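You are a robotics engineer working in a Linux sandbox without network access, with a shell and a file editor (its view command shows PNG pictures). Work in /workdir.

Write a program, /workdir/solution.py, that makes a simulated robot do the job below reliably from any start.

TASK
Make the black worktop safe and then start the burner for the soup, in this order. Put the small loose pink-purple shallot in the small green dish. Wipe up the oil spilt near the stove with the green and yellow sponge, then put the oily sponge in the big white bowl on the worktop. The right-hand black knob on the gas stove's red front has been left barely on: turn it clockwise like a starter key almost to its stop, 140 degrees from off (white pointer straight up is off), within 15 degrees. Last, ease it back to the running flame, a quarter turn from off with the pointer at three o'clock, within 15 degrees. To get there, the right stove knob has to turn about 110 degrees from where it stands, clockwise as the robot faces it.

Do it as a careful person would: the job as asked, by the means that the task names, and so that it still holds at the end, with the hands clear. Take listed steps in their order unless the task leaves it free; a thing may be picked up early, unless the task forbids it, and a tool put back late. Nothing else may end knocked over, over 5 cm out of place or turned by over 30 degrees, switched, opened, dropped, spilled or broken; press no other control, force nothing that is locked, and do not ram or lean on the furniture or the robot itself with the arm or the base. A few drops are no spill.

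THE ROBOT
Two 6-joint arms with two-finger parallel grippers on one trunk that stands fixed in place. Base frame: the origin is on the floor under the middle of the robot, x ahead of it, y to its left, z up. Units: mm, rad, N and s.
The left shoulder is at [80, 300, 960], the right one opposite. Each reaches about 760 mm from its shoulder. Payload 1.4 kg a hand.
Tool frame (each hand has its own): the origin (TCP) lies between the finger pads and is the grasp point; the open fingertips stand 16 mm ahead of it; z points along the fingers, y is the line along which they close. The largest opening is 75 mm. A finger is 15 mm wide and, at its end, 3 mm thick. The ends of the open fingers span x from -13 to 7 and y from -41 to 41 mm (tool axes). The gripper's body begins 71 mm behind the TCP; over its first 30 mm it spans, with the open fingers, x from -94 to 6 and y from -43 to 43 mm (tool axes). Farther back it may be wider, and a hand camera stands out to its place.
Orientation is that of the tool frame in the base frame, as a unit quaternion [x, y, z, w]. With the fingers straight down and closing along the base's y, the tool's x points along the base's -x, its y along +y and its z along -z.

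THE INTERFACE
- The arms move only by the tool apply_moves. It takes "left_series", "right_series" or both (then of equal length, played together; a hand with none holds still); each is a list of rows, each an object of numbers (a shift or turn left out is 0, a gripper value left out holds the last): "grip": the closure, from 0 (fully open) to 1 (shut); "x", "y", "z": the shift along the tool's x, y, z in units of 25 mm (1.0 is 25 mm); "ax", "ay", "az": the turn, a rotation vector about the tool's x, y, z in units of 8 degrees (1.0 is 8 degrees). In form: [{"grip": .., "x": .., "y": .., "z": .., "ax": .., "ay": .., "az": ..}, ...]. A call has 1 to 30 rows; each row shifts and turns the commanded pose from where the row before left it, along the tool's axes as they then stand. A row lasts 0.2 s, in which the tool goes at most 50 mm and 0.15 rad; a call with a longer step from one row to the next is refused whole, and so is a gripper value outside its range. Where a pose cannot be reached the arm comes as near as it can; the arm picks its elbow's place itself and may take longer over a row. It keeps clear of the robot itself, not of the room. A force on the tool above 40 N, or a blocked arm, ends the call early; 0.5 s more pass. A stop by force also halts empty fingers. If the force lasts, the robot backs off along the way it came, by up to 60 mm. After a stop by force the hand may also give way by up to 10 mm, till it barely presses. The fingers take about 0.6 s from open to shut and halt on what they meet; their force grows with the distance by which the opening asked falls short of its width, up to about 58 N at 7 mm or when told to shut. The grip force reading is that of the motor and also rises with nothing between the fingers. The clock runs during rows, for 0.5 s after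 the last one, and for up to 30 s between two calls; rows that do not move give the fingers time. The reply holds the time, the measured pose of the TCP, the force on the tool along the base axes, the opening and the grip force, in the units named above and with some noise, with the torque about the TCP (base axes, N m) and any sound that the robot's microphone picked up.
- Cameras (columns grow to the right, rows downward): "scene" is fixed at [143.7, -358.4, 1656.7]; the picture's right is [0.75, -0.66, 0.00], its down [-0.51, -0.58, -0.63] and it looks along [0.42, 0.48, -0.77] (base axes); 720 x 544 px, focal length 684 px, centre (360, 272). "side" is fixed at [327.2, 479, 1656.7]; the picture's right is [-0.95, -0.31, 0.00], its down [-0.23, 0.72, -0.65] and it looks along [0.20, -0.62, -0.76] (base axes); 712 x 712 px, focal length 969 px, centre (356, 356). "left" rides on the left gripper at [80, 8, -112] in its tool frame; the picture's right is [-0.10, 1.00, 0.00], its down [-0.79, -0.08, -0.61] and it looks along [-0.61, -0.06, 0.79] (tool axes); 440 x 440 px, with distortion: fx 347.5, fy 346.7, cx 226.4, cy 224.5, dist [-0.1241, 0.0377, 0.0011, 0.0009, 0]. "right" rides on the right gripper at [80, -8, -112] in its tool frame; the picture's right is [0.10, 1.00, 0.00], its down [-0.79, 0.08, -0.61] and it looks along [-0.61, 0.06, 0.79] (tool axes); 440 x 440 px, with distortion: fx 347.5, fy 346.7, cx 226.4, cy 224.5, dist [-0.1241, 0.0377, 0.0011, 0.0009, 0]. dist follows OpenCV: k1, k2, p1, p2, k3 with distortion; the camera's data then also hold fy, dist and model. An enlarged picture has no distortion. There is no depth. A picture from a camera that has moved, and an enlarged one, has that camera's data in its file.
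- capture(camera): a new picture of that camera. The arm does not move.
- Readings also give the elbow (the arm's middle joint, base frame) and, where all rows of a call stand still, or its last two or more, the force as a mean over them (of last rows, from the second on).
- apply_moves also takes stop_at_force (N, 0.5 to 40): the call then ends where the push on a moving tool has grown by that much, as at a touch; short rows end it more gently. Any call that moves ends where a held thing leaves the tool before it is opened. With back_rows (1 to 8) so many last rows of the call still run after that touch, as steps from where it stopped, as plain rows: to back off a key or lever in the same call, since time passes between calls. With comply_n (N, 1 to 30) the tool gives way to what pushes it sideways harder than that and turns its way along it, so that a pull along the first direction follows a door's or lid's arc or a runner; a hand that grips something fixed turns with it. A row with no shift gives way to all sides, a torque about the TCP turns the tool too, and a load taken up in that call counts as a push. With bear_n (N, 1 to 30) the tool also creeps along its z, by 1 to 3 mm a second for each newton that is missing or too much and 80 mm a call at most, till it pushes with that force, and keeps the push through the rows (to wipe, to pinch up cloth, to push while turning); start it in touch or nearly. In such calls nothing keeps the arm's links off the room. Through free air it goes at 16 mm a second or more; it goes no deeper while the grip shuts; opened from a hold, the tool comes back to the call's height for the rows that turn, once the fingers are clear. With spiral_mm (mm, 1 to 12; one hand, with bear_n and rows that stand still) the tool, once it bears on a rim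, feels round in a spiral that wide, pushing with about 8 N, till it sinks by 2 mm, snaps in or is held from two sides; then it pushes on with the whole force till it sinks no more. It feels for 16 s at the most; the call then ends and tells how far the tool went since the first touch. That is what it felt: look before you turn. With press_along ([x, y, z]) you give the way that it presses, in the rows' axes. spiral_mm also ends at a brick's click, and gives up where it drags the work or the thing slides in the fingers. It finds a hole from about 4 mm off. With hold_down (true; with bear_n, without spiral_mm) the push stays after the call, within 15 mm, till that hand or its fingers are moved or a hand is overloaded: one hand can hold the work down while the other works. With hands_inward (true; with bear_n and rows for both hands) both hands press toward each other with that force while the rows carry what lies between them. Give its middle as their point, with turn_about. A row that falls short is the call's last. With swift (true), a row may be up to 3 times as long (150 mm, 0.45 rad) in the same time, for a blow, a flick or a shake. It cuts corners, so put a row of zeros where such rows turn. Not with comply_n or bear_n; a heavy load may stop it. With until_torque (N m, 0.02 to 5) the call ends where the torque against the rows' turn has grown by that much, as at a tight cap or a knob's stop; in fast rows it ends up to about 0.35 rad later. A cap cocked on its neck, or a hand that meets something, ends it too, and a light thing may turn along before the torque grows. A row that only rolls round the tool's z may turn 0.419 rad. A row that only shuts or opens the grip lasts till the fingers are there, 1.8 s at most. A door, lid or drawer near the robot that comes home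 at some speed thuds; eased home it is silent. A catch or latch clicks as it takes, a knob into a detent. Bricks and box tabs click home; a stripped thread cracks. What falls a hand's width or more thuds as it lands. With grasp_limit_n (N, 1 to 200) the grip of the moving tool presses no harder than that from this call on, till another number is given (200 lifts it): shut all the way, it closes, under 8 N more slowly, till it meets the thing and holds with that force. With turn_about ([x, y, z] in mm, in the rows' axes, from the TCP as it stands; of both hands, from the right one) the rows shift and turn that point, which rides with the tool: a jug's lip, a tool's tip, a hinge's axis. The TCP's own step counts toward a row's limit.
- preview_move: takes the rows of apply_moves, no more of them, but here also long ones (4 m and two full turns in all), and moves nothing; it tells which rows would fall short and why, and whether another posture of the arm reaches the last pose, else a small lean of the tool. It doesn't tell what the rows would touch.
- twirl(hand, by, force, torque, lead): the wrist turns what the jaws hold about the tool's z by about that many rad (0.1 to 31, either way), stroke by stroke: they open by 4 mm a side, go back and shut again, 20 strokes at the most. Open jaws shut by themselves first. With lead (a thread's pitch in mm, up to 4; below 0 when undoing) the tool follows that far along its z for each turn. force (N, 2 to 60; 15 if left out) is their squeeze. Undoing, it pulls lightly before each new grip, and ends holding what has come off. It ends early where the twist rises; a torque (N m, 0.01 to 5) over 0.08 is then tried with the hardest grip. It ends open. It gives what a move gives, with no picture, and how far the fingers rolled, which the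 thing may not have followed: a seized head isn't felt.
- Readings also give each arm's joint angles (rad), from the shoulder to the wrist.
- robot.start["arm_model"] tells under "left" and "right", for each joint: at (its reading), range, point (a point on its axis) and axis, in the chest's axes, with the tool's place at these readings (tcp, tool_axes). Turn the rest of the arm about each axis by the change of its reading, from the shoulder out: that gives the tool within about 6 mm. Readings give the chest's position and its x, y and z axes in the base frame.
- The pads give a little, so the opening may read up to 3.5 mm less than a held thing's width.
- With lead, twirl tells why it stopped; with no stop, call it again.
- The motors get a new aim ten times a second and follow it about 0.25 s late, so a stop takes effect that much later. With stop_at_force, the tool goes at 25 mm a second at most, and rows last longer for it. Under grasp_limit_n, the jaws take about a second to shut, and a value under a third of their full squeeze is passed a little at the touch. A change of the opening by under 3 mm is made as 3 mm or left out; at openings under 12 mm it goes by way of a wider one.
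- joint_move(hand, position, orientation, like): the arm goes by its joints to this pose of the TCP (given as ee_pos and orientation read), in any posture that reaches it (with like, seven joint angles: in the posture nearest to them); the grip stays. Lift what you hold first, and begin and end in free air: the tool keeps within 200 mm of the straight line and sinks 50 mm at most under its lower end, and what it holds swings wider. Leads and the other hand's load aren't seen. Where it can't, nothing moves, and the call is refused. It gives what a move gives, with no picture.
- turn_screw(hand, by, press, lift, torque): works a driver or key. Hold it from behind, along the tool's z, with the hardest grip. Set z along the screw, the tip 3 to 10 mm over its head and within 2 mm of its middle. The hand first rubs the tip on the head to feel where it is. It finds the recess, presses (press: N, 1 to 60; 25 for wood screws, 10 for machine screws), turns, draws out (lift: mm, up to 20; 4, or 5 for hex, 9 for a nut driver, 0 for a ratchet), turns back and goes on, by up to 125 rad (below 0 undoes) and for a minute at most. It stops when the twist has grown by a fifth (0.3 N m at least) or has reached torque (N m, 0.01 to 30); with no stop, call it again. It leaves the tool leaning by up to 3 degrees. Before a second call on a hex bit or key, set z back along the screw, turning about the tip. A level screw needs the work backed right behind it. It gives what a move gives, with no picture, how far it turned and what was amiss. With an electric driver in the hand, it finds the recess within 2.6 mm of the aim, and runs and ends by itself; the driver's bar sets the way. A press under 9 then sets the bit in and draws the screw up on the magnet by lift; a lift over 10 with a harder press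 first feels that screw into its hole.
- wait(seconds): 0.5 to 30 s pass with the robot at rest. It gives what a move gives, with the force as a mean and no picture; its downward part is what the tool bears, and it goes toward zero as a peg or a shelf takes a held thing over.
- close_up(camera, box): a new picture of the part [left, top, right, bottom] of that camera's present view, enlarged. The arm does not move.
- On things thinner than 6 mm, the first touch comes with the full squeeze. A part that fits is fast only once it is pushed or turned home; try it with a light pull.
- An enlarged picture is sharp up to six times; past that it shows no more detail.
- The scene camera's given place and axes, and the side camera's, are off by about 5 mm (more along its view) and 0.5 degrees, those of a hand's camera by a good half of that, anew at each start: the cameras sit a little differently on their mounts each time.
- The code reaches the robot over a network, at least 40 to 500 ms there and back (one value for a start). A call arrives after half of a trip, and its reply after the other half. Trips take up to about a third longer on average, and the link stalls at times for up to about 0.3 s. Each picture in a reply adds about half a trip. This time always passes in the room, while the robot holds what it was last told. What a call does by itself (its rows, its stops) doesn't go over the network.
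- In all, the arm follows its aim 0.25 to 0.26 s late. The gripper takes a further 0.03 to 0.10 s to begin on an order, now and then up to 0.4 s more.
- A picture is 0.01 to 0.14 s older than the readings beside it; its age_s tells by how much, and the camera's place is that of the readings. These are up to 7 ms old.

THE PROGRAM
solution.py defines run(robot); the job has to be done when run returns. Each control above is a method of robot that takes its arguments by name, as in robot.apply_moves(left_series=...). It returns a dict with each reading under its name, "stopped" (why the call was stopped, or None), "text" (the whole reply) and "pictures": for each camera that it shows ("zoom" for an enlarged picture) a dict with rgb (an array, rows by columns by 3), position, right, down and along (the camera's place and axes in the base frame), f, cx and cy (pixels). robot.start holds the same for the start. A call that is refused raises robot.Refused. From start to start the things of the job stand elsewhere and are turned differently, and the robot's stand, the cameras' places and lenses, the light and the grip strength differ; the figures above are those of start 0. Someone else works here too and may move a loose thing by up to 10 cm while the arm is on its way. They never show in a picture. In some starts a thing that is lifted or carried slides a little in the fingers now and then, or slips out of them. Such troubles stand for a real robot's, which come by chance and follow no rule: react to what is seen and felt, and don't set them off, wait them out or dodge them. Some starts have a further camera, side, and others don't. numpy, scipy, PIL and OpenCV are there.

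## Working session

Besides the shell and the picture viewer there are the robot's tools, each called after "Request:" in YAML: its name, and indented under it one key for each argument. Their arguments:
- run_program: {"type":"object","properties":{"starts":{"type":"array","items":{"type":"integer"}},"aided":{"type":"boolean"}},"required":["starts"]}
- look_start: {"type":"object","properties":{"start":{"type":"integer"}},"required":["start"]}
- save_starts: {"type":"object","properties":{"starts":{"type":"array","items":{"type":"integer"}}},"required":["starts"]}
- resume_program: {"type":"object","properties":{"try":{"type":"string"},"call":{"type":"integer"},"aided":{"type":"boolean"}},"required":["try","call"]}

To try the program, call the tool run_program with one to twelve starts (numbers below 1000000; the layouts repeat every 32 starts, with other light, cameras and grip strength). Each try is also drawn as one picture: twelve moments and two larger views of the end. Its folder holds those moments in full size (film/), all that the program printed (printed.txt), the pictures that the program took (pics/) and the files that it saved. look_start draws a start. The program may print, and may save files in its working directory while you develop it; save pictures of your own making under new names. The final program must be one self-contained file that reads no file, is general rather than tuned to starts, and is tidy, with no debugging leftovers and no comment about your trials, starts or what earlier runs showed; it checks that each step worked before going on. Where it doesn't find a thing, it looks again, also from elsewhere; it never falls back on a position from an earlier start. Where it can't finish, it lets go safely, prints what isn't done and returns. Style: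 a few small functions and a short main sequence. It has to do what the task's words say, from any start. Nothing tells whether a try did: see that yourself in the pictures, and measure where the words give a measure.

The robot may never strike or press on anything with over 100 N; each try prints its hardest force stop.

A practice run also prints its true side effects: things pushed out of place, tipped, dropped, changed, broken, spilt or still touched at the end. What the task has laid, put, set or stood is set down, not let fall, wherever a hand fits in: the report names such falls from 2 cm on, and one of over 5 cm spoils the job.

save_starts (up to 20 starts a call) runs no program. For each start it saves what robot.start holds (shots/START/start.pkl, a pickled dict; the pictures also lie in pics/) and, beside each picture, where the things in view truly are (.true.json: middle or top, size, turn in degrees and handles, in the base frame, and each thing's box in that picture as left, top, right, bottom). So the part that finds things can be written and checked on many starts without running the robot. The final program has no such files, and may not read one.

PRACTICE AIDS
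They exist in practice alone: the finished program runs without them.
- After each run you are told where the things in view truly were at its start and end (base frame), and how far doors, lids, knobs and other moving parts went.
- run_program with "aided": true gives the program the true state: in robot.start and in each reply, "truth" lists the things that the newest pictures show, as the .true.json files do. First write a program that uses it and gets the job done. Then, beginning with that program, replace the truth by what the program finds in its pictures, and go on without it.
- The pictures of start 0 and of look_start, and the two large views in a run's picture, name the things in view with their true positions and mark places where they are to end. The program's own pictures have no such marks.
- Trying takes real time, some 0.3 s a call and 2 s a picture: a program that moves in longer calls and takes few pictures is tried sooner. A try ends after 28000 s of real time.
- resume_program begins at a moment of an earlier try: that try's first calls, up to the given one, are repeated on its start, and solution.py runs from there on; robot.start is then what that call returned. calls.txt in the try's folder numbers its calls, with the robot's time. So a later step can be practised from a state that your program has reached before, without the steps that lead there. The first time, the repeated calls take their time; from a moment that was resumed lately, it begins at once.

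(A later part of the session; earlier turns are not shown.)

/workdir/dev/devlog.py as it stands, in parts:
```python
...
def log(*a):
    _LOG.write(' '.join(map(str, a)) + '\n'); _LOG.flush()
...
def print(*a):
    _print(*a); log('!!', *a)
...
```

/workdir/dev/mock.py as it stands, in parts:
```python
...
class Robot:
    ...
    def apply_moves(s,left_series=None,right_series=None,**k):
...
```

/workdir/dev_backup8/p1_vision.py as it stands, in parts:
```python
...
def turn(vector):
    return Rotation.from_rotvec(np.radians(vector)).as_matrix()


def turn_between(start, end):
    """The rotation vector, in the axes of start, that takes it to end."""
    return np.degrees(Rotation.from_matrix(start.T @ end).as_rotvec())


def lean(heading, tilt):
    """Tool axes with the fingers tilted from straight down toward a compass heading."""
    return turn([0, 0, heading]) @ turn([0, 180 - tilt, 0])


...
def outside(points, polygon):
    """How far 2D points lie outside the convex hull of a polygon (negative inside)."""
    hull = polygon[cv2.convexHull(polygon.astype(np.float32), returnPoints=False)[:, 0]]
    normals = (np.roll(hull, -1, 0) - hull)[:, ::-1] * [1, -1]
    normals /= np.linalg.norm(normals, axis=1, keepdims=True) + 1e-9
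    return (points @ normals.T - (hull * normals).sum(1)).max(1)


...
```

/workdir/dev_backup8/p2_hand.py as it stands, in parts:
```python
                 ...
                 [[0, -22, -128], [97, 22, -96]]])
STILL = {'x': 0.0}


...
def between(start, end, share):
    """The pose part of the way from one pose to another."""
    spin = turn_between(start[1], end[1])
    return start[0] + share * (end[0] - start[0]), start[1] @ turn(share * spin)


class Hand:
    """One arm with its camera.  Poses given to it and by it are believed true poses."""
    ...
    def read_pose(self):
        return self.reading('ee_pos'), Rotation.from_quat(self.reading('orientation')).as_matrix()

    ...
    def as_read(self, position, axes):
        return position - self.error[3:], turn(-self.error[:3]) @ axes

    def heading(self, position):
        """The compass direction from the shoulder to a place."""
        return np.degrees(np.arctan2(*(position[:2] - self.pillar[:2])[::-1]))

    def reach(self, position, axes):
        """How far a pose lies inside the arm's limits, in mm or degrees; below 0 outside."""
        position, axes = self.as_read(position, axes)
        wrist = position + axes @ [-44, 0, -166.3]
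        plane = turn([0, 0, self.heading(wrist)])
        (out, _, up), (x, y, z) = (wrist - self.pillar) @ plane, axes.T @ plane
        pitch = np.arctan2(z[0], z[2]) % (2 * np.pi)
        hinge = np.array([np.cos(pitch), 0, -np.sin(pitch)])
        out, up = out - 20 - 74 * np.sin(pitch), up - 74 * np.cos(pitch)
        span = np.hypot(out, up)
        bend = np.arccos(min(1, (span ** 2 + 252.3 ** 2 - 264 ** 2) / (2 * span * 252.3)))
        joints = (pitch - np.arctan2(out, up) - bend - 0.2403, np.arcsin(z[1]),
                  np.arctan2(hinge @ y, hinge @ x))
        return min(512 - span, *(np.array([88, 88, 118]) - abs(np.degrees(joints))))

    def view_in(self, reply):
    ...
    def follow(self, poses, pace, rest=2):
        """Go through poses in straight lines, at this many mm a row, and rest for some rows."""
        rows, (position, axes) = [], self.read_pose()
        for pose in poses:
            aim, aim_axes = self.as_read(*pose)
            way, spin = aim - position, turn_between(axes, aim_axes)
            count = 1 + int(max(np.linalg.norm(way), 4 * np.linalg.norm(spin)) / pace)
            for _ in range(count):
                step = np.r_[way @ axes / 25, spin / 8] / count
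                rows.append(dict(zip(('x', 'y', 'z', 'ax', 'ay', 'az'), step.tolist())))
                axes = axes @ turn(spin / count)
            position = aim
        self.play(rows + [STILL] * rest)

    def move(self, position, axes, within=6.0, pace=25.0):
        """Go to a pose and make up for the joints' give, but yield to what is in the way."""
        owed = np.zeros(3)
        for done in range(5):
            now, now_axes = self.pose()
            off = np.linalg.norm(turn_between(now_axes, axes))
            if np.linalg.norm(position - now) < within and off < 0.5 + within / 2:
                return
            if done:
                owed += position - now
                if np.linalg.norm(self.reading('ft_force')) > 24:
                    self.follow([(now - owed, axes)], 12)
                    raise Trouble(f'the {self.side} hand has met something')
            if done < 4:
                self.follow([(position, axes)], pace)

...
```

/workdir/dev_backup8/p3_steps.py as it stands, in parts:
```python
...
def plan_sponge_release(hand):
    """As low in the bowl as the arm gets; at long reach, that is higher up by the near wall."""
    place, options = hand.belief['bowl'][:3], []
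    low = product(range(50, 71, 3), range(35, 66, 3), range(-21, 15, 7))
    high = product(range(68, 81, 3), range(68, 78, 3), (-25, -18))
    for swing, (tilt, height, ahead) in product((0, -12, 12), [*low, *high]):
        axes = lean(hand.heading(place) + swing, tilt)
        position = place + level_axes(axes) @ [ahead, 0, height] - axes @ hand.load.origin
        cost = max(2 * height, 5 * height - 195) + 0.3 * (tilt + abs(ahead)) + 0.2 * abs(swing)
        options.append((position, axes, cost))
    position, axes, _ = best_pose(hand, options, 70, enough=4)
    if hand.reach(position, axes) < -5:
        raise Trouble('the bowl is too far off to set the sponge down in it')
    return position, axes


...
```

View /workdir/runs/026_start223/film.png

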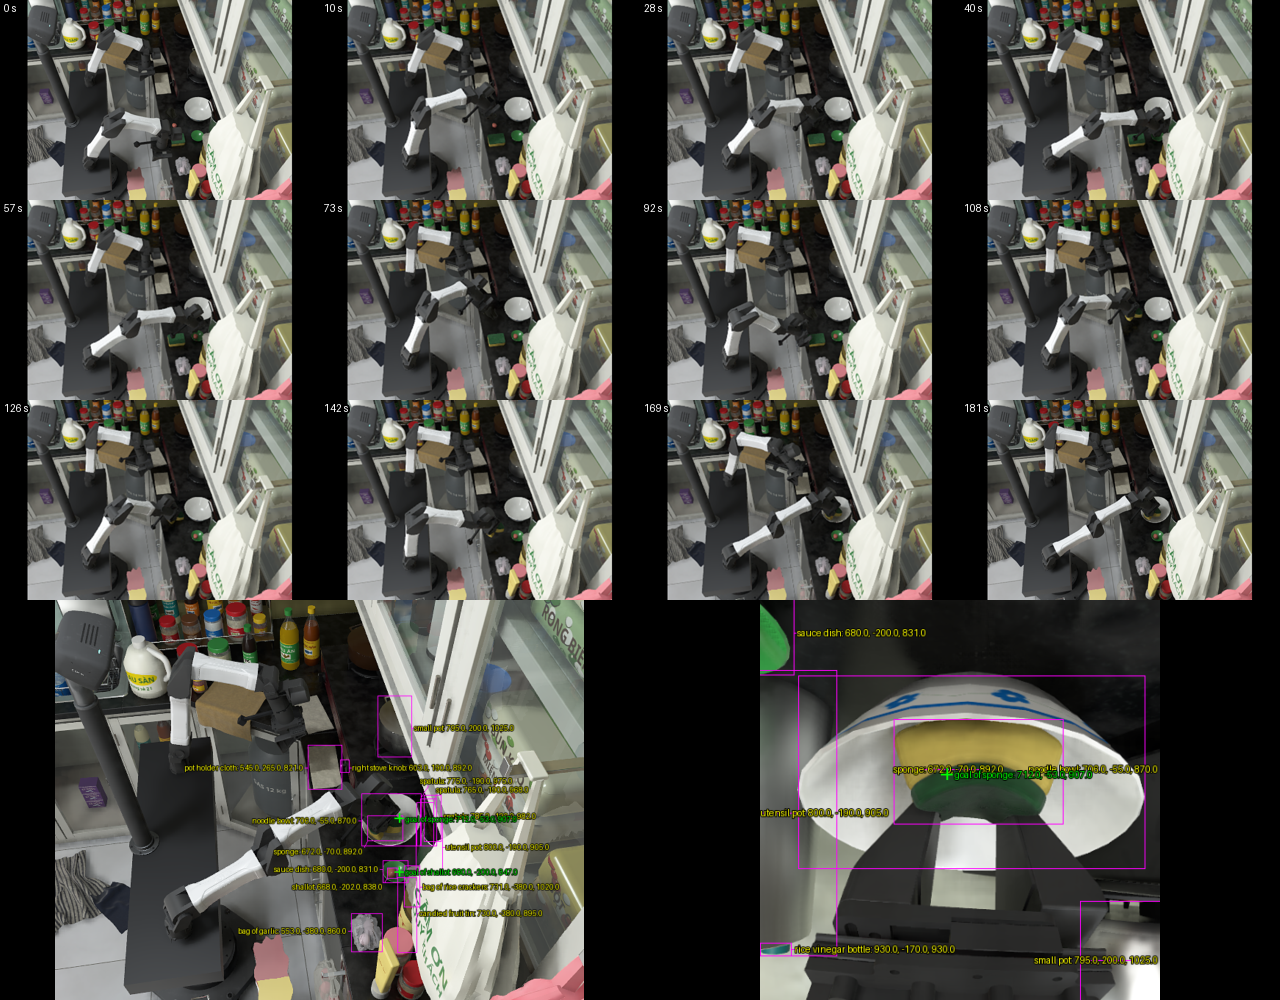

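View /workdir/dev/m2.png

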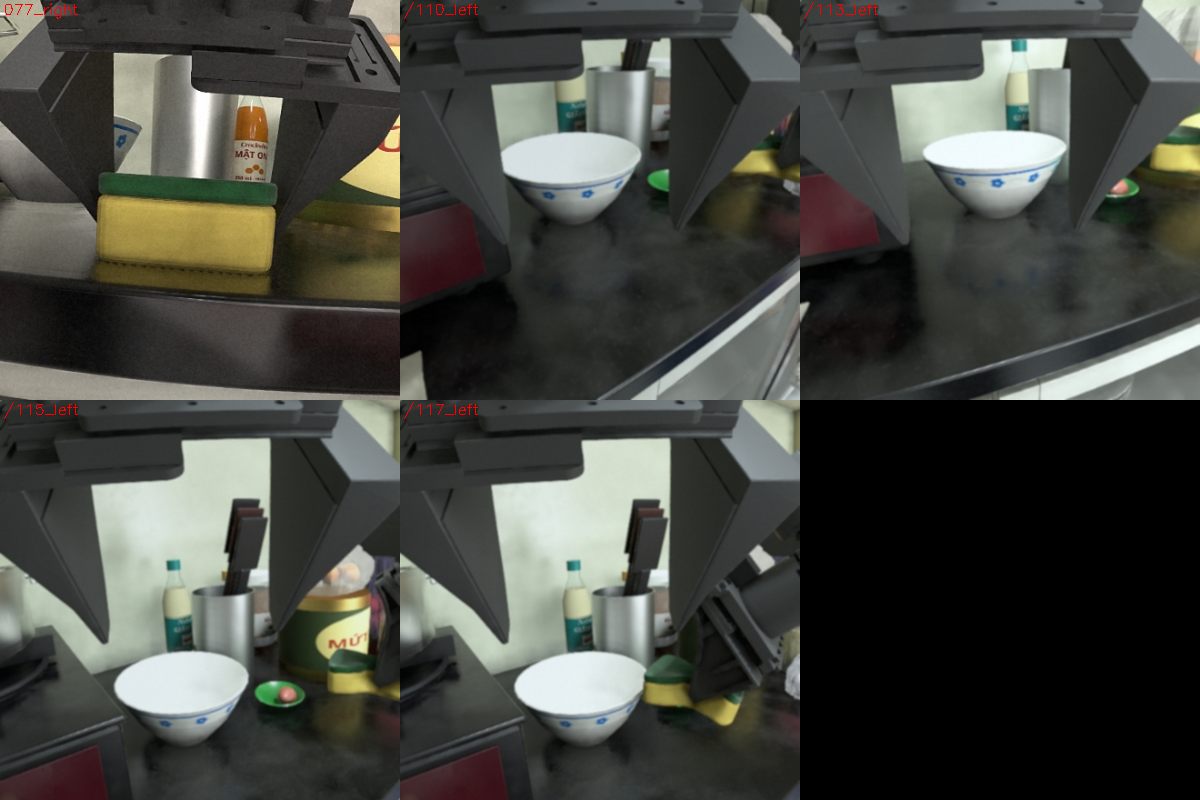

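```bash
cd /workdir; cp solution.py dev/final026.py; cat dev/p1_vision.py dev/p1b_more.py dev/p2_hand.py dev/p3_steps.py > solution.py; cat > dev/probe_tail.py <<'E'

def span_of(rep):
    p, axes = np.array(rep['right_ee_pos'], float), Rotation.from_quat(rep['right_orientation']).as_matrix()
    pillar = np.array([60, -300, 960.]); wrist = p + axes @ [-44, 0, -166.3]
    plane = turn([0, 0, np.degrees(np.arctan2(*(wrist - pillar)[:2][::-1]))])
    (out, _, up), z = (wrist - pillar) @ plane, axes[:, 2] @ plane
    pitch = np.arctan2(z[0], z[2]) % (2 * np.pi)
    return round(float(np.hypot(out - 20 - 74 * np.sin(pitch), up - 74 * np.cos(pitch))), 1), round(float(np.degrees(np.arccos(-axes[2, 2]))))
def show(tag, rep):
    print(tag, rep['right_ee_pos'], 'F', rep['right_ft_force'], 'T', rep['right_wrist_torque'], 'q', rep['right_joint angles'], 'span,tilt', span_of(rep), (rep['stopped'] or '')[:60])
def run(robot):
    show('start', robot.start)
    rep = robot.wait(seconds=1); show('wait', rep)
    for k in range(4):
        axes = Rotation.from_quat(rep['right_orientation']).as_matrix()
        way = np.array([60, -300, 960.]) - rep['right_ee_pos']; way[2] = 0; way *= 15 / np.linalg.norm(way)
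        rep = robot.apply_moves(right_series=[dict(zip('xyz', (way @ axes / 25).tolist()))] * 3 + [STILL] * 2); show('back', rep)
E
cat dev/probe_tail.py >> solution.py
```

```text
(no output)
```

Request:
resume_program:
  try: "026_start223"
  call: 98

```text
start 223: the program ran to its end; ended at 172 s after 5 calls; force stops 1, the hardest at 40 N; side effects: bench sponge is still touched; picture: runs/027_start223/film.png
truly, at the start (base frame, mm): shallot middle [560.0, -104.0, 833.0], turned 107.0 degrees; sauce dish middle [680.0, -200.0, 831.0], turned -90.0 degrees; sponge middle [551.0, -207.0, 836.0]; noodle bowl middle [720.0, -50.0, 862.0], turned -90.0 degrees; right stove knob middle [603.0, 190.0, 892.0], turned to 30.0 degrees (shut 0.0, open 150.0); pot holder cloth middle [545.0, 265.0, 821.0], its own corners [[501.0, 367.0, 821.0], [492.0, 167.0, 821.0], [591.0, 163.0, 822.0], [600.0, 362.0, 821.0]], 100% lying open; bag of garlic middle [553.0, -380.0, 860.0], turned -90.0 degrees; lotus seed jar middle [610.0, -462.0, 885.0], turned -71.0 degrees; hand cream tube middle [560.0, -530.0, 935.0], turned -80.0 degrees; stove rag middle [546.0, 537.0, 821.0], its own corners [[479.0, 627.0, 821.0], [514.0, 431.0, 821.0], [612.0, 447.0, 822.0], [577.0, 644.0, 821.0]], 100% lying open; rice sack middle [290.0, -410.0, 597.0], turned -90.0 degrees; fermented tofu jar middle [637.0, -536.0, 870.0], turned -90.0 degrees; candied fruit tin middle [730.0, -380.0, 895.0], turned -80.0 degrees; bag of bags middle [449.0, -441.0, 601.0], turned -90.0 degrees; bag of rice crackers middle [731.0, -380.0, 1020.0], turned -80.0 degrees; tan hand towel middle [236.0, 643.0, 800.0], its own corners [[109.0, 669.0, 714.0], [306.0, 537.0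, 713.0], [393.0, 673.0, 824.0], [194.0, 800.0, 823.0]], 64% lying open
truly, at the end (base frame, mm): shallot middle [668.0, -202.0, 838.0], turned 94.0 degrees; sauce dish middle [680.0, -200.0, 831.0], turned -90.0 degrees; sponge middle [546.0, -117.0, 913.0]; noodle bowl middle [720.0, -50.0, 862.0], turned -90.0 degrees; right stove knob middle [603.0, 190.0, 892.0], turned to 30.0 degrees (shut 0.0, open 150.0); spatula middle [765.0, -190.0, 968.0], turned -90.0 degrees; spatula middle [775.0, -190.0, 975.0], turned -90.0 degrees; bag of garlic middle [553.0, -380.0, 860.0], turned -90.0 degrees; spatula middle [785.0, -190.0, 982.0], turned -90.0 degrees; utensil pot middle [800.0, -190.0, 905.0], turned -90.0 degrees; pot holder cloth middle [545.0, 265.0, 821.0], its own corners [[501.0, 367.0, 821.0], [492.0, 167.0, 821.0], [591.0, 163.0, 822.0], [600.0, 362.0, 821.0]], 100% lying open; candied fruit tin middle [730.0, -380.0, 895.0], turned -80.0 degrees; small pot lid middle [795.0, 200.0, 1092.0], turned -80.0 degrees; small pot middle [795.0, 200.0, 1025.0], turned -80.0 degrees; bag of rice crackers middle [731.0, -380.0, 1020.0], turned -80.0 degrees; lotus seed jar middle [610.0, -462.0, 885.0], turned -71.0 degrees
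truly, parts that move: right stove knob turns from 0 (shut) to 150 (open) degrees: 30 at the start, 30 to 30 on the way, 30 at the end
start [695.4, -50.7, 930.8] F [13.8, 5.1, 0.9] T [-0.06, 0.14, 0.0] q [0.379, 1.147, 0.0, 0.522, 0.51, 1.581, -0.03] span,tilt (511.1, 55) stopped in row 1 (right hand): the force on the tool passed 
wait [693.9, -51.5, 922.1] F [5.5, 0.9, -1.3] T [0.01, 0.09, -0.01] q [0.379, 1.164, 0.0, 0.51, 0.525, 1.581, -0.03] span,tilt (511.5, 54) 
back [650.3, -67.9, 916.1] F [14.9, 4.8, 0.0] T [-0.03, 0.14, 0.0] q [0.379, 0.857, 0.0, 1.1, 0.262, 1.581, -0.03] span,tilt (469.1, 53) 
back [619.6, -80.3, 942.8] F [9.1, 3.4, 2.5] T [0.03, 0.1, -0.01] q [0.379, 0.642, 0.0, 1.421, 0.075, 1.583, -0.03] span,tilt (428.7, 58) 
back [571.7, -99.1, 935.5] F [4.8, 1.5, 0.7] T [-0.02, 0.03, 0.0] q [0.38, 0.469, 0.0, 1.698, 0.0, 1.583, -0.028] span,tilt (385.1, 56) 
back [528.1, -115.4, 935.7] F [4.8, 1.7, -0.5] T [-0.04, 0.09, 0.03] q [0.382, 0.309, 0.0, 1.923, -0.058, 1.585, -0.028] span,tilt (344.4, 55)
```

```bash
cd /workdir; cp dev/final026.py solution.py; python3 - <<'E'
import glob,re,numpy as np
rows=[]
for d in sorted(glob.glob('runs/01[2-8]_*')+glob.glob('runs/02[01]*')):
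    try: L=open(d+'/log.txt').read().split('\n')
    except Exception: continue
    ph='';F={};sub=''
    for l in L:
        if l.startswith('> '):
            n=l.split()[1]
            if n in('put_shallot_in_dish','wipe_up_oil','put_sponge_in_bowl','start_burner'): ph=n[:9]
            sub=n
        m=re.match(r'\s+#\d+ t=\S+ r .*?p=\[(.*?)\] F=\[(.*?)\]',l)
        if m:
            f=np.linalg.norm(eval(m.group(2))[:2]); k='look' if sub=='look_at' else 'wipe' if sub=='wipe' else ph
            F.setdefault(k,[]).append(f)
    if 'put_spong' in F: rows.append((round(np.percentile(F['look'],80),1),*[int(max(F.get(k,[0]))) for k in('put_shall','wipe','put_spong')],d[-3:]))
rows.sort()
print(len(rows)); print('look80, shallot, wipe, bowl'); print([tuple(map(str,r)) for r in rows[::6]]); print([tuple(map(str,r)) for r in rows[-9:]]); print(sorted(r[3] for r in rows))
E
cat > dev/t47.py <<'E'
import sys,os,runpy,numpy as np
# least stretch margin commanded per phase, in the mock
src=open('/workdir/dev/mock.py').read()
E
sed -n '76,100p' dev/mock.py | cut -c1-240
```

```text
32
look80, shallot, wipe, bowl
[('4.0', '10', '9', '13', '148'), ('4.8', '9', '12', '15', 't51'), ('5.3', '8', '8', '8', '137'), ('5.4', '13', '8', '8', 't36'), ('5.9', '6', '11', '10', '117'), ('6.4', '10', '9', '15', 't57')]
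[('5.8', '8', '15', '17', '147'), ('5.9', '6', '11', '10', '117'), ('5.9', '8', '9', '7', 't41'), ('6.0', '6', '10', '8', 't49'), ('6.0', '7', '11', '15', '124'), ('6.2', '8', '11', '10', '102'), ('6.3', '9', '8', '13', '103'), ('6.4', '10', '9', '15', 't57'), ('6.6', '7', '10', '8', 't55')]
[4, 7, 8, 8, 8, 8, 8, 8, 9, 9, 9, 10, 10, 10, 10, 10, 10, 10, 11, 11, 12, 13, 13, 13, 13, 13, 15, 15, 15, 15, 17, 17]
        return rep
opt=dict(a.split('=') for a in sys.argv[2:])
for n in sys.argv[1].split(','):
    r=Robot(int(n),dict(opt)); t=time.time(); G['run'](r)
    print(n,'calls',r.calls,'pics',r.pics,'t %.0f cpu %.0f'%(r.t,time.time()-t),'oil',len(r.oil),'knob %.0f %.0f'%(getattr(r,'top',0),r.K[3]))
```

```bash
cd /workdir; cat dev/p1_vision.py dev/p1b_more.py dev/p2_hand.py dev/p3_steps.py > solution.py; sed '/^def run/,$d' dev/probe_tail.py >> solution.py; cat >> solution.py <<'E'
def run(robot):
    show('start', robot.start)
    h = Hand.__new__(Hand); h.robot, h.side, h.reply, h.load, h.belief = robot, 'right', robot.start, None, {'right': np.zeros(6)}
    axes = lean(21, 55)
    def at(span, z):
        lo, hi = 500, 800
        for _ in range(20):
            r = (lo + hi) / 2; p = np.array([60, -300, z]) + turn([0, 0, 21]) @ [r, 0, 0]
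            s = span_of({'right_ee_pos': p, 'right_orientation': Rotation.from_matrix(axes).as_quat()})[0]
            lo, hi = (r, hi) if s < span else (lo, r)
        return p
    def go(p, pace):
        try: h.follow([(p, axes)], pace); s = ''
        except Trouble as t: s = 'STOP' + str(t)[40:46]
        return f"{span_of(h.reply)[0]:.0f}/z{h.reply['right_ee_pos'][2]:.0f}/F{np.linalg.norm(h.reply['right_ft_force']):.0f}{s}"
    for span in (498, 503, 507, 511, 520):
        out = []
        for rep in range(2):
            go(at(400, 975), 20)
            out += [go(at(span, 975), 20)] + [go(at(span, z), pace) for z, pace in ((975, 20), (975, 20), (990, 12), (960, 8))]
        print(span, ' '.join(out))
    go(at(400, 975), 20)
E
```

```text
(no output)
```

Request:
resume_program:
  try: "026_start223"
  call: 97

```text
start 223: the program ran to its end; ended at 262 s after 61 calls; force stops 6, the hardest at 40 N; side effects: bench sponge is still touched; picture: runs/028_start223/film.png
truly, at the start (base frame, mm): shallot middle [560.0, -104.0, 833.0], turned 107.0 degrees; sauce dish middle [680.0, -200.0, 831.0], turned -90.0 degrees; sponge middle [551.0, -207.0, 836.0]; noodle bowl middle [720.0, -50.0, 862.0], turned -90.0 degrees; right stove knob middle [603.0, 190.0, 892.0], turned to 30.0 degrees (shut 0.0, open 150.0); pot holder cloth middle [545.0, 265.0, 821.0], its own corners [[501.0, 367.0, 821.0], [492.0, 167.0, 821.0], [591.0, 163.0, 822.0], [600.0, 362.0, 821.0]], 100% lying open; bag of garlic middle [553.0, -380.0, 860.0], turned -90.0 degrees; lotus seed jar middle [610.0, -462.0, 885.0], turned -71.0 degrees; hand cream tube middle [560.0, -530.0, 935.0], turned -80.0 degrees; stove rag middle [546.0, 537.0, 821.0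], its own corners [[479.0, 627.0, 821.0], [514.0, 431.0, 821.0], [612.0, 447.0, 822.0], [577.0, 644.0, 821.0]], 100% lying open; rice sack middle [290.0, -410.0, 597.0], turned -90.0 degrees; fermented tofu jar middle [637.0, -536.0, 870.0], turned -90.0 degrees; candied fruit tin middle [730.0, -380.0, 895.0], turned -80.0 degrees; bag of bags middle [449.0, -441.0, 601.0], turned -90.0 degrees; bag of rice crackers middle [731.0, -380.0, 1020.0], turned -80.0 degrees; tan hand towel middle [236.0, 643.0, 800.0], its own corners [[109.0, 669.0, 714.0], [306.0, 537.0, 713.0], [393.0, 673.0, 824.0], [194.0, 800.0, 823.0]], 64% lying open
truly, at the end (base frame, mm): shallot middle [668.0, -202.0, 838.0], turned 94.0 degrees; sauce dish middle [680.0, -200.0, 831.0], turned -90.0 degrees; sponge middle [615.0, -96.0, 1025.0]; noodle bowl middle [715.0, -51.0, 862.0], turned -86.0 degrees; right stove knob middle [603.0, 190.0, 892.0], turned to 30.0 degrees (shut 0.0, open 150.0); spatula middle [765.0, -190.0, 968.0], turned -90.0 degrees; spatula middle [775.0, -190.0, 975.0], turned -90.0 degrees; spatula middle [785.0, -190.0, 982.0], turned -90.0 degrees; utensil pot middle [800.0, -190.0, 905.0], turned -90.0 degrees; bag of rice crackers middle [731.0, -380.0, 1020.0], turned -80.0 degrees; pot holder cloth middle [545.0, 265.0, 821.0], its own corners [[501.0, 367.0, 821.0], [492.0, 167.0, 821.0], [591.0, 163.0, 822.0], [600.0, 362.0, 821.0]], 100% lying open; bag of garlic middle [553.0, -380.0, 860.0], turned -90.0 degrees; small pot lid middle [795.0, 200.0, 1092.0], turned -80.0 degrees; candied fruit tin middle [730.0, -380.0, 895.0], turned -80.0 degrees; small pot middle [795.0, 200.0, 1025.0], turned -80.0 degrees; rice vinegar bottle middle [930.0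, -170.0, 930.0], turned -71.0 degrees
truly, parts that move: right stove knob turns from 0 (shut) to 150 (open) degrees: 30 at the start, 30 to 30 on the way, 30 at the end
start [699.8, -48.8, 956.1] F [-23.0, -9.2, -7.4] T [-0.02, -0.07, -0.01] q [0.379, 1.133, 0.0, 0.483, 0.51, 1.581, -0.03] span,tilt (512.2, 58) 
498 498/z971/F16 499/z989/F9 497/z981/F5 498/z979/F7 498/z971/F8 498/z982/F5 498/z983/F2 499/z977/F7 498/z969/F3 497/z974/F4
503 500/z987/F13 504/z979/F8 504/z970/F4 502/z976/F2 503/z981/F1 499/z984/F13 503/z978/F9 504/z974/F10 503/z972/F10 503/z978/F4
507 504/z985/F15 507/z979/F16 507/z968/F4 508/z977/F14 507/z982/F9 500/z978/F14 508/z980/F14 508/z963/F6 507/z983/F4 507/z978/F8
511 506/z980/F17 510/z967/F8 513/z964/F13 511/z995/F4 510/z971/F9 506/z983/F18 510/z973/F14 511/z977/F10 512/z969/F14 513/z975/F4
520 516/z998/F7 516/z983/F8 514/z984/F29 513/z923/F19STOPw 1 (r 512/z896/F11STOPw 2 (r 515/z997/F6 515/z1000/F9 514/z926/F6STOPw 3 (r 513/z914/F8STOPw 2 (r 513/z910/F4STOPw 4 (r
```

```bash
cd /workdir; python3 - <<'E'
exec(open('dev/sub.py').read())
sub('dev/p2_hand.py',[
('''    def reach(self, position, axes):
        """How far a pose lies inside the arm's limits, in mm or degrees; below 0 outside."""
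''','''    def posture(self, position, axes):
        """How far a pose stretches the arm, and the angles that it asks of the wrist's joints."""
'''),
('''        return min(512 - span, *(np.array([88, 88, 118]) - abs(np.degrees(joints))))
''','''        return span, np.degrees(joints)

    def reach(self, position, axes):
        """How far a pose lies inside the arm's limits, in mm or degrees; below 0 outside."""
        span, joints = self.posture(position, axes)
        return min(LONGEST - span, *(np.array([88, 88, 118]) - abs(joints)))

    def drawn_in(self, position, axes):
        """A pose kept short of full stretch, where the force reading fails and stops the arm."""
        beyond = max(0, self.posture(position, axes)[0] - LONGEST + 6)
        return position - turn([0, 0, self.heading(position)]) @ [beyond, 0, 0], axes
'''),
('''STILL = {'x': 0.0}
''','''LONGEST = 512  # from the shoulder's joint to the wrist's
STILL = {'x': 0.0}
'''),
('''        rows, (position, axes) = [], self.read_pose()
        for pose in poses:
            aim, aim_axes = self.as_read(*pose)
            way, spin = aim - position, turn_between(axes, aim_axes)
            count = 1 + int(max(np.linalg.norm(way), 4 * np.linalg.norm(spin)) / pace)
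            for _ in range(count):
                step = np.r_[way @ axes / 25, spin / 8] / count
                rows.append(dict(zip(('x', 'y', 'z', 'ax', 'ay', 'az'), step.tolist())))
                axes = axes @ turn(spin / count)
            position = aim
''','''        rows, (position, axes) = [], self.read_pose()
        for start, end in zip([self.pose(), *poses], poses):
            way, spin = end[0] - start[0], turn_between(start[1], end[1])
            count = 1 + int(max(np.linalg.norm(way), 4 * np.linalg.norm(spin)) / pace)
            for share in np.linspace(0, 1, count + 1)[1:]:
                aim, aim_axes = self.as_read(*self.drawn_in(*between(start, end, share)))
                step = np.r_[(aim - position) @ axes / 25, turn_between(axes, aim_axes) / 8]
                rows.append(dict(zip(('x', 'y', 'z', 'ax', 'ay', 'az'), step.tolist())))
                position, axes = aim, aim_axes
'''),
('''        owed = np.zeros(3)
''','''        owed, (position, axes) = np.zeros(3), self.drawn_in(position, axes)
'''),
])
sub('dev/p3_steps.py',[("hand.reach(position, axes) < -5:","hand.reach(position, axes) < 0:")])
E
cat >> dev/devlog.py <<'E'
_move = Hand.move
def _dev_move(self, position, axes, *a, **k):
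    s = self.posture(position, axes)[0]
    if s > 506: log('    CLAMP %.0f' % s, np.round(position), _sys._getframe(2).f_code.co_name)
    return _move(self, position, axes, *a, **k)
Hand.move = _dev_move
E
dev/build.sh; awk 'length>100' dev/p*.py; for n in 0 2 4 6 7 15 31; do python3 dev/mock.py $n 2>&1 | grep -v "mock:" | tr '\n' ' '; grep CLAMP /tmp/mock/log.txt | tr -s ' ' | tr '\n' ';'; echo; done; for d in "60 10" "85 10" "100 16"; do set -- $d; python3 dev/mock.py 17 move=bowl at=220 dx=$1 dy=$2 2>&1 | grep -v "shallot\|moved" | cut -c1-130 | uniq | tr '\n' ';'; echo; done
```

```text
1329 solution.py
    p, axes = np.array(rep['right_ee_pos'], float), Rotation.from_quat(rep['right_orientation']).as_matrix()
    return round(float(np.hypot(out - 20 - 74 * np.sin(pitch), up - 74 * np.cos(pitch))), 1), round(float(np.degrees(np.arccos(-axes[2, 2]))))
    print(tag, rep['right_ee_pos'], 'F', rep['right_ft_force'], 'T', rep['right_wrist_torque'], 'q', rep['right_joint angles'], 'span,tilt', span_of(rep), (rep['stopped'] or '')[:60])
        way = np.array([60, -300, 960.]) - rep['right_ee_pos']; way[2] = 0; way *= 15 / np.linalg.norm(way)
        rep = robot.apply_moves(right_series=[dict(zip('xyz', (way @ axes / 25).tolist()))] * 3 + [STILL] * 2); show('back', rep)
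0 calls 72 pics 33 t 120 cpu 8 oil 0 knob 138 90  CLAMP 508 [694. -58. 941.] reached;
2 calls 69 pics 33 t 121 cpu 7 oil 0 knob 139 90  CLAMP 513 [ 734. -109. 954.] reached;
4 calls 69 pics 33 t 119 cpu 7 oil 0 knob 139 91  CLAMP 511 [ 734. -109. 957.] reached;
6 calls 69 pics 33 t 114 cpu 7 oil 0 knob 138 92 
7 calls 71 pics 33 t 118 cpu 7 oil 0 knob 138 92 
15 calls 68 pics 33 t 117 cpu 7 oil 0 knob 138 89  CLAMP 512 [712. -40. 956.] reached;
31 calls 71 pics 33 t 118 cpu 8 oil 0 knob 138 93  CLAMP 509 [695. -58. 941.] reached;
  mock: sponge in bowl off [-32. -15.];  mock: drop sponge fall 47;17 calls 68 pics 33 t 112 cpu 7 oil 0 knob 138 93;
  mock: sponge in bowl off [-33. -15.];  mock: drop sponge fall 53;17 calls 68 pics 33 t 112 cpu 6 oil 0 knob 139 93;
  mock: sponge in bowl off [-37. -16.];  mock: drop sponge fall 57;17 calls 68 pics 33 t 112 cpu 6 oil 0 knob 138 93;
```

```bash
cd /workdir && cat dev/build.sh && dev/build.sh final && grep -n "DEV\|pickle\|open(\|imwrite\|truth" solution.py; awk 'length>100' solution.py | wc -l; wc -l solution.py; ls; ls dev
```

```text
#!/bin/bash
cd /workdir
if [ "$1" = final ]; then cat dev/p1_vision.py dev/p1b_more.py dev/p2_hand.py dev/p3_steps.py > solution.py
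else cat dev/p1_vision.py dev/p1b_more.py dev/p2_hand.py dev/p3_steps.py dev/devlog.py > solution.py; fi
python3 -c "import ast;ast.parse(open('/workdir/solution.py').read())" && python3 -m pyflakes solution.py 2>/dev/null | grep -v redefinition
wc -l solution.py
1230 solution.py
0
1230 solution.py
dev
dev_backup1
dev_backup2
dev_backup3
dev_backup4
dev_backup5
dev_backup6
dev_backup7
dev_backup8
log.txt
pics
runs
shots
solution.py
start0
bfit.py
build.sh
calib.py
devlog.py
e1.py
e2.py
fin.py
final026.py
fing.py
geo.py
kfit.py
lib0.py
m1.png
m2.png
mock.py
mont.py
off.py
oil015.pkl
oil017.pkl
oilf.py
oilm.py
oilmaps.pkl
p1_vision.py
p1b_more.py
p2_hand.py
p3_steps.py
probe_tail.py
resume_tail.py
sub.py
summ.py
summ2.py
t1.py
t10.py
t11.py
t12.py
t13.py
t14.py
t15.py
t16.py
t17.py
t18.py
t19.py
t2.py
t20.py
t21.py
t22.py
t23.py
t24.py
t25.py
t26.py
t27.py
t28.py
t29.py
t3.py
t30.py
t31.py
t32.py
t33.py
t34.py
t35.py
t36.py
t37.py
t38.py
t39.py
t4.py
t40.py
t41.py
t42.py
t43.py
t44.py
t45.py
t46.py
t47.py
t5.py
t6.py
t7.py
t8.py
t9.py
tv.py
x1.py
x2.py
```

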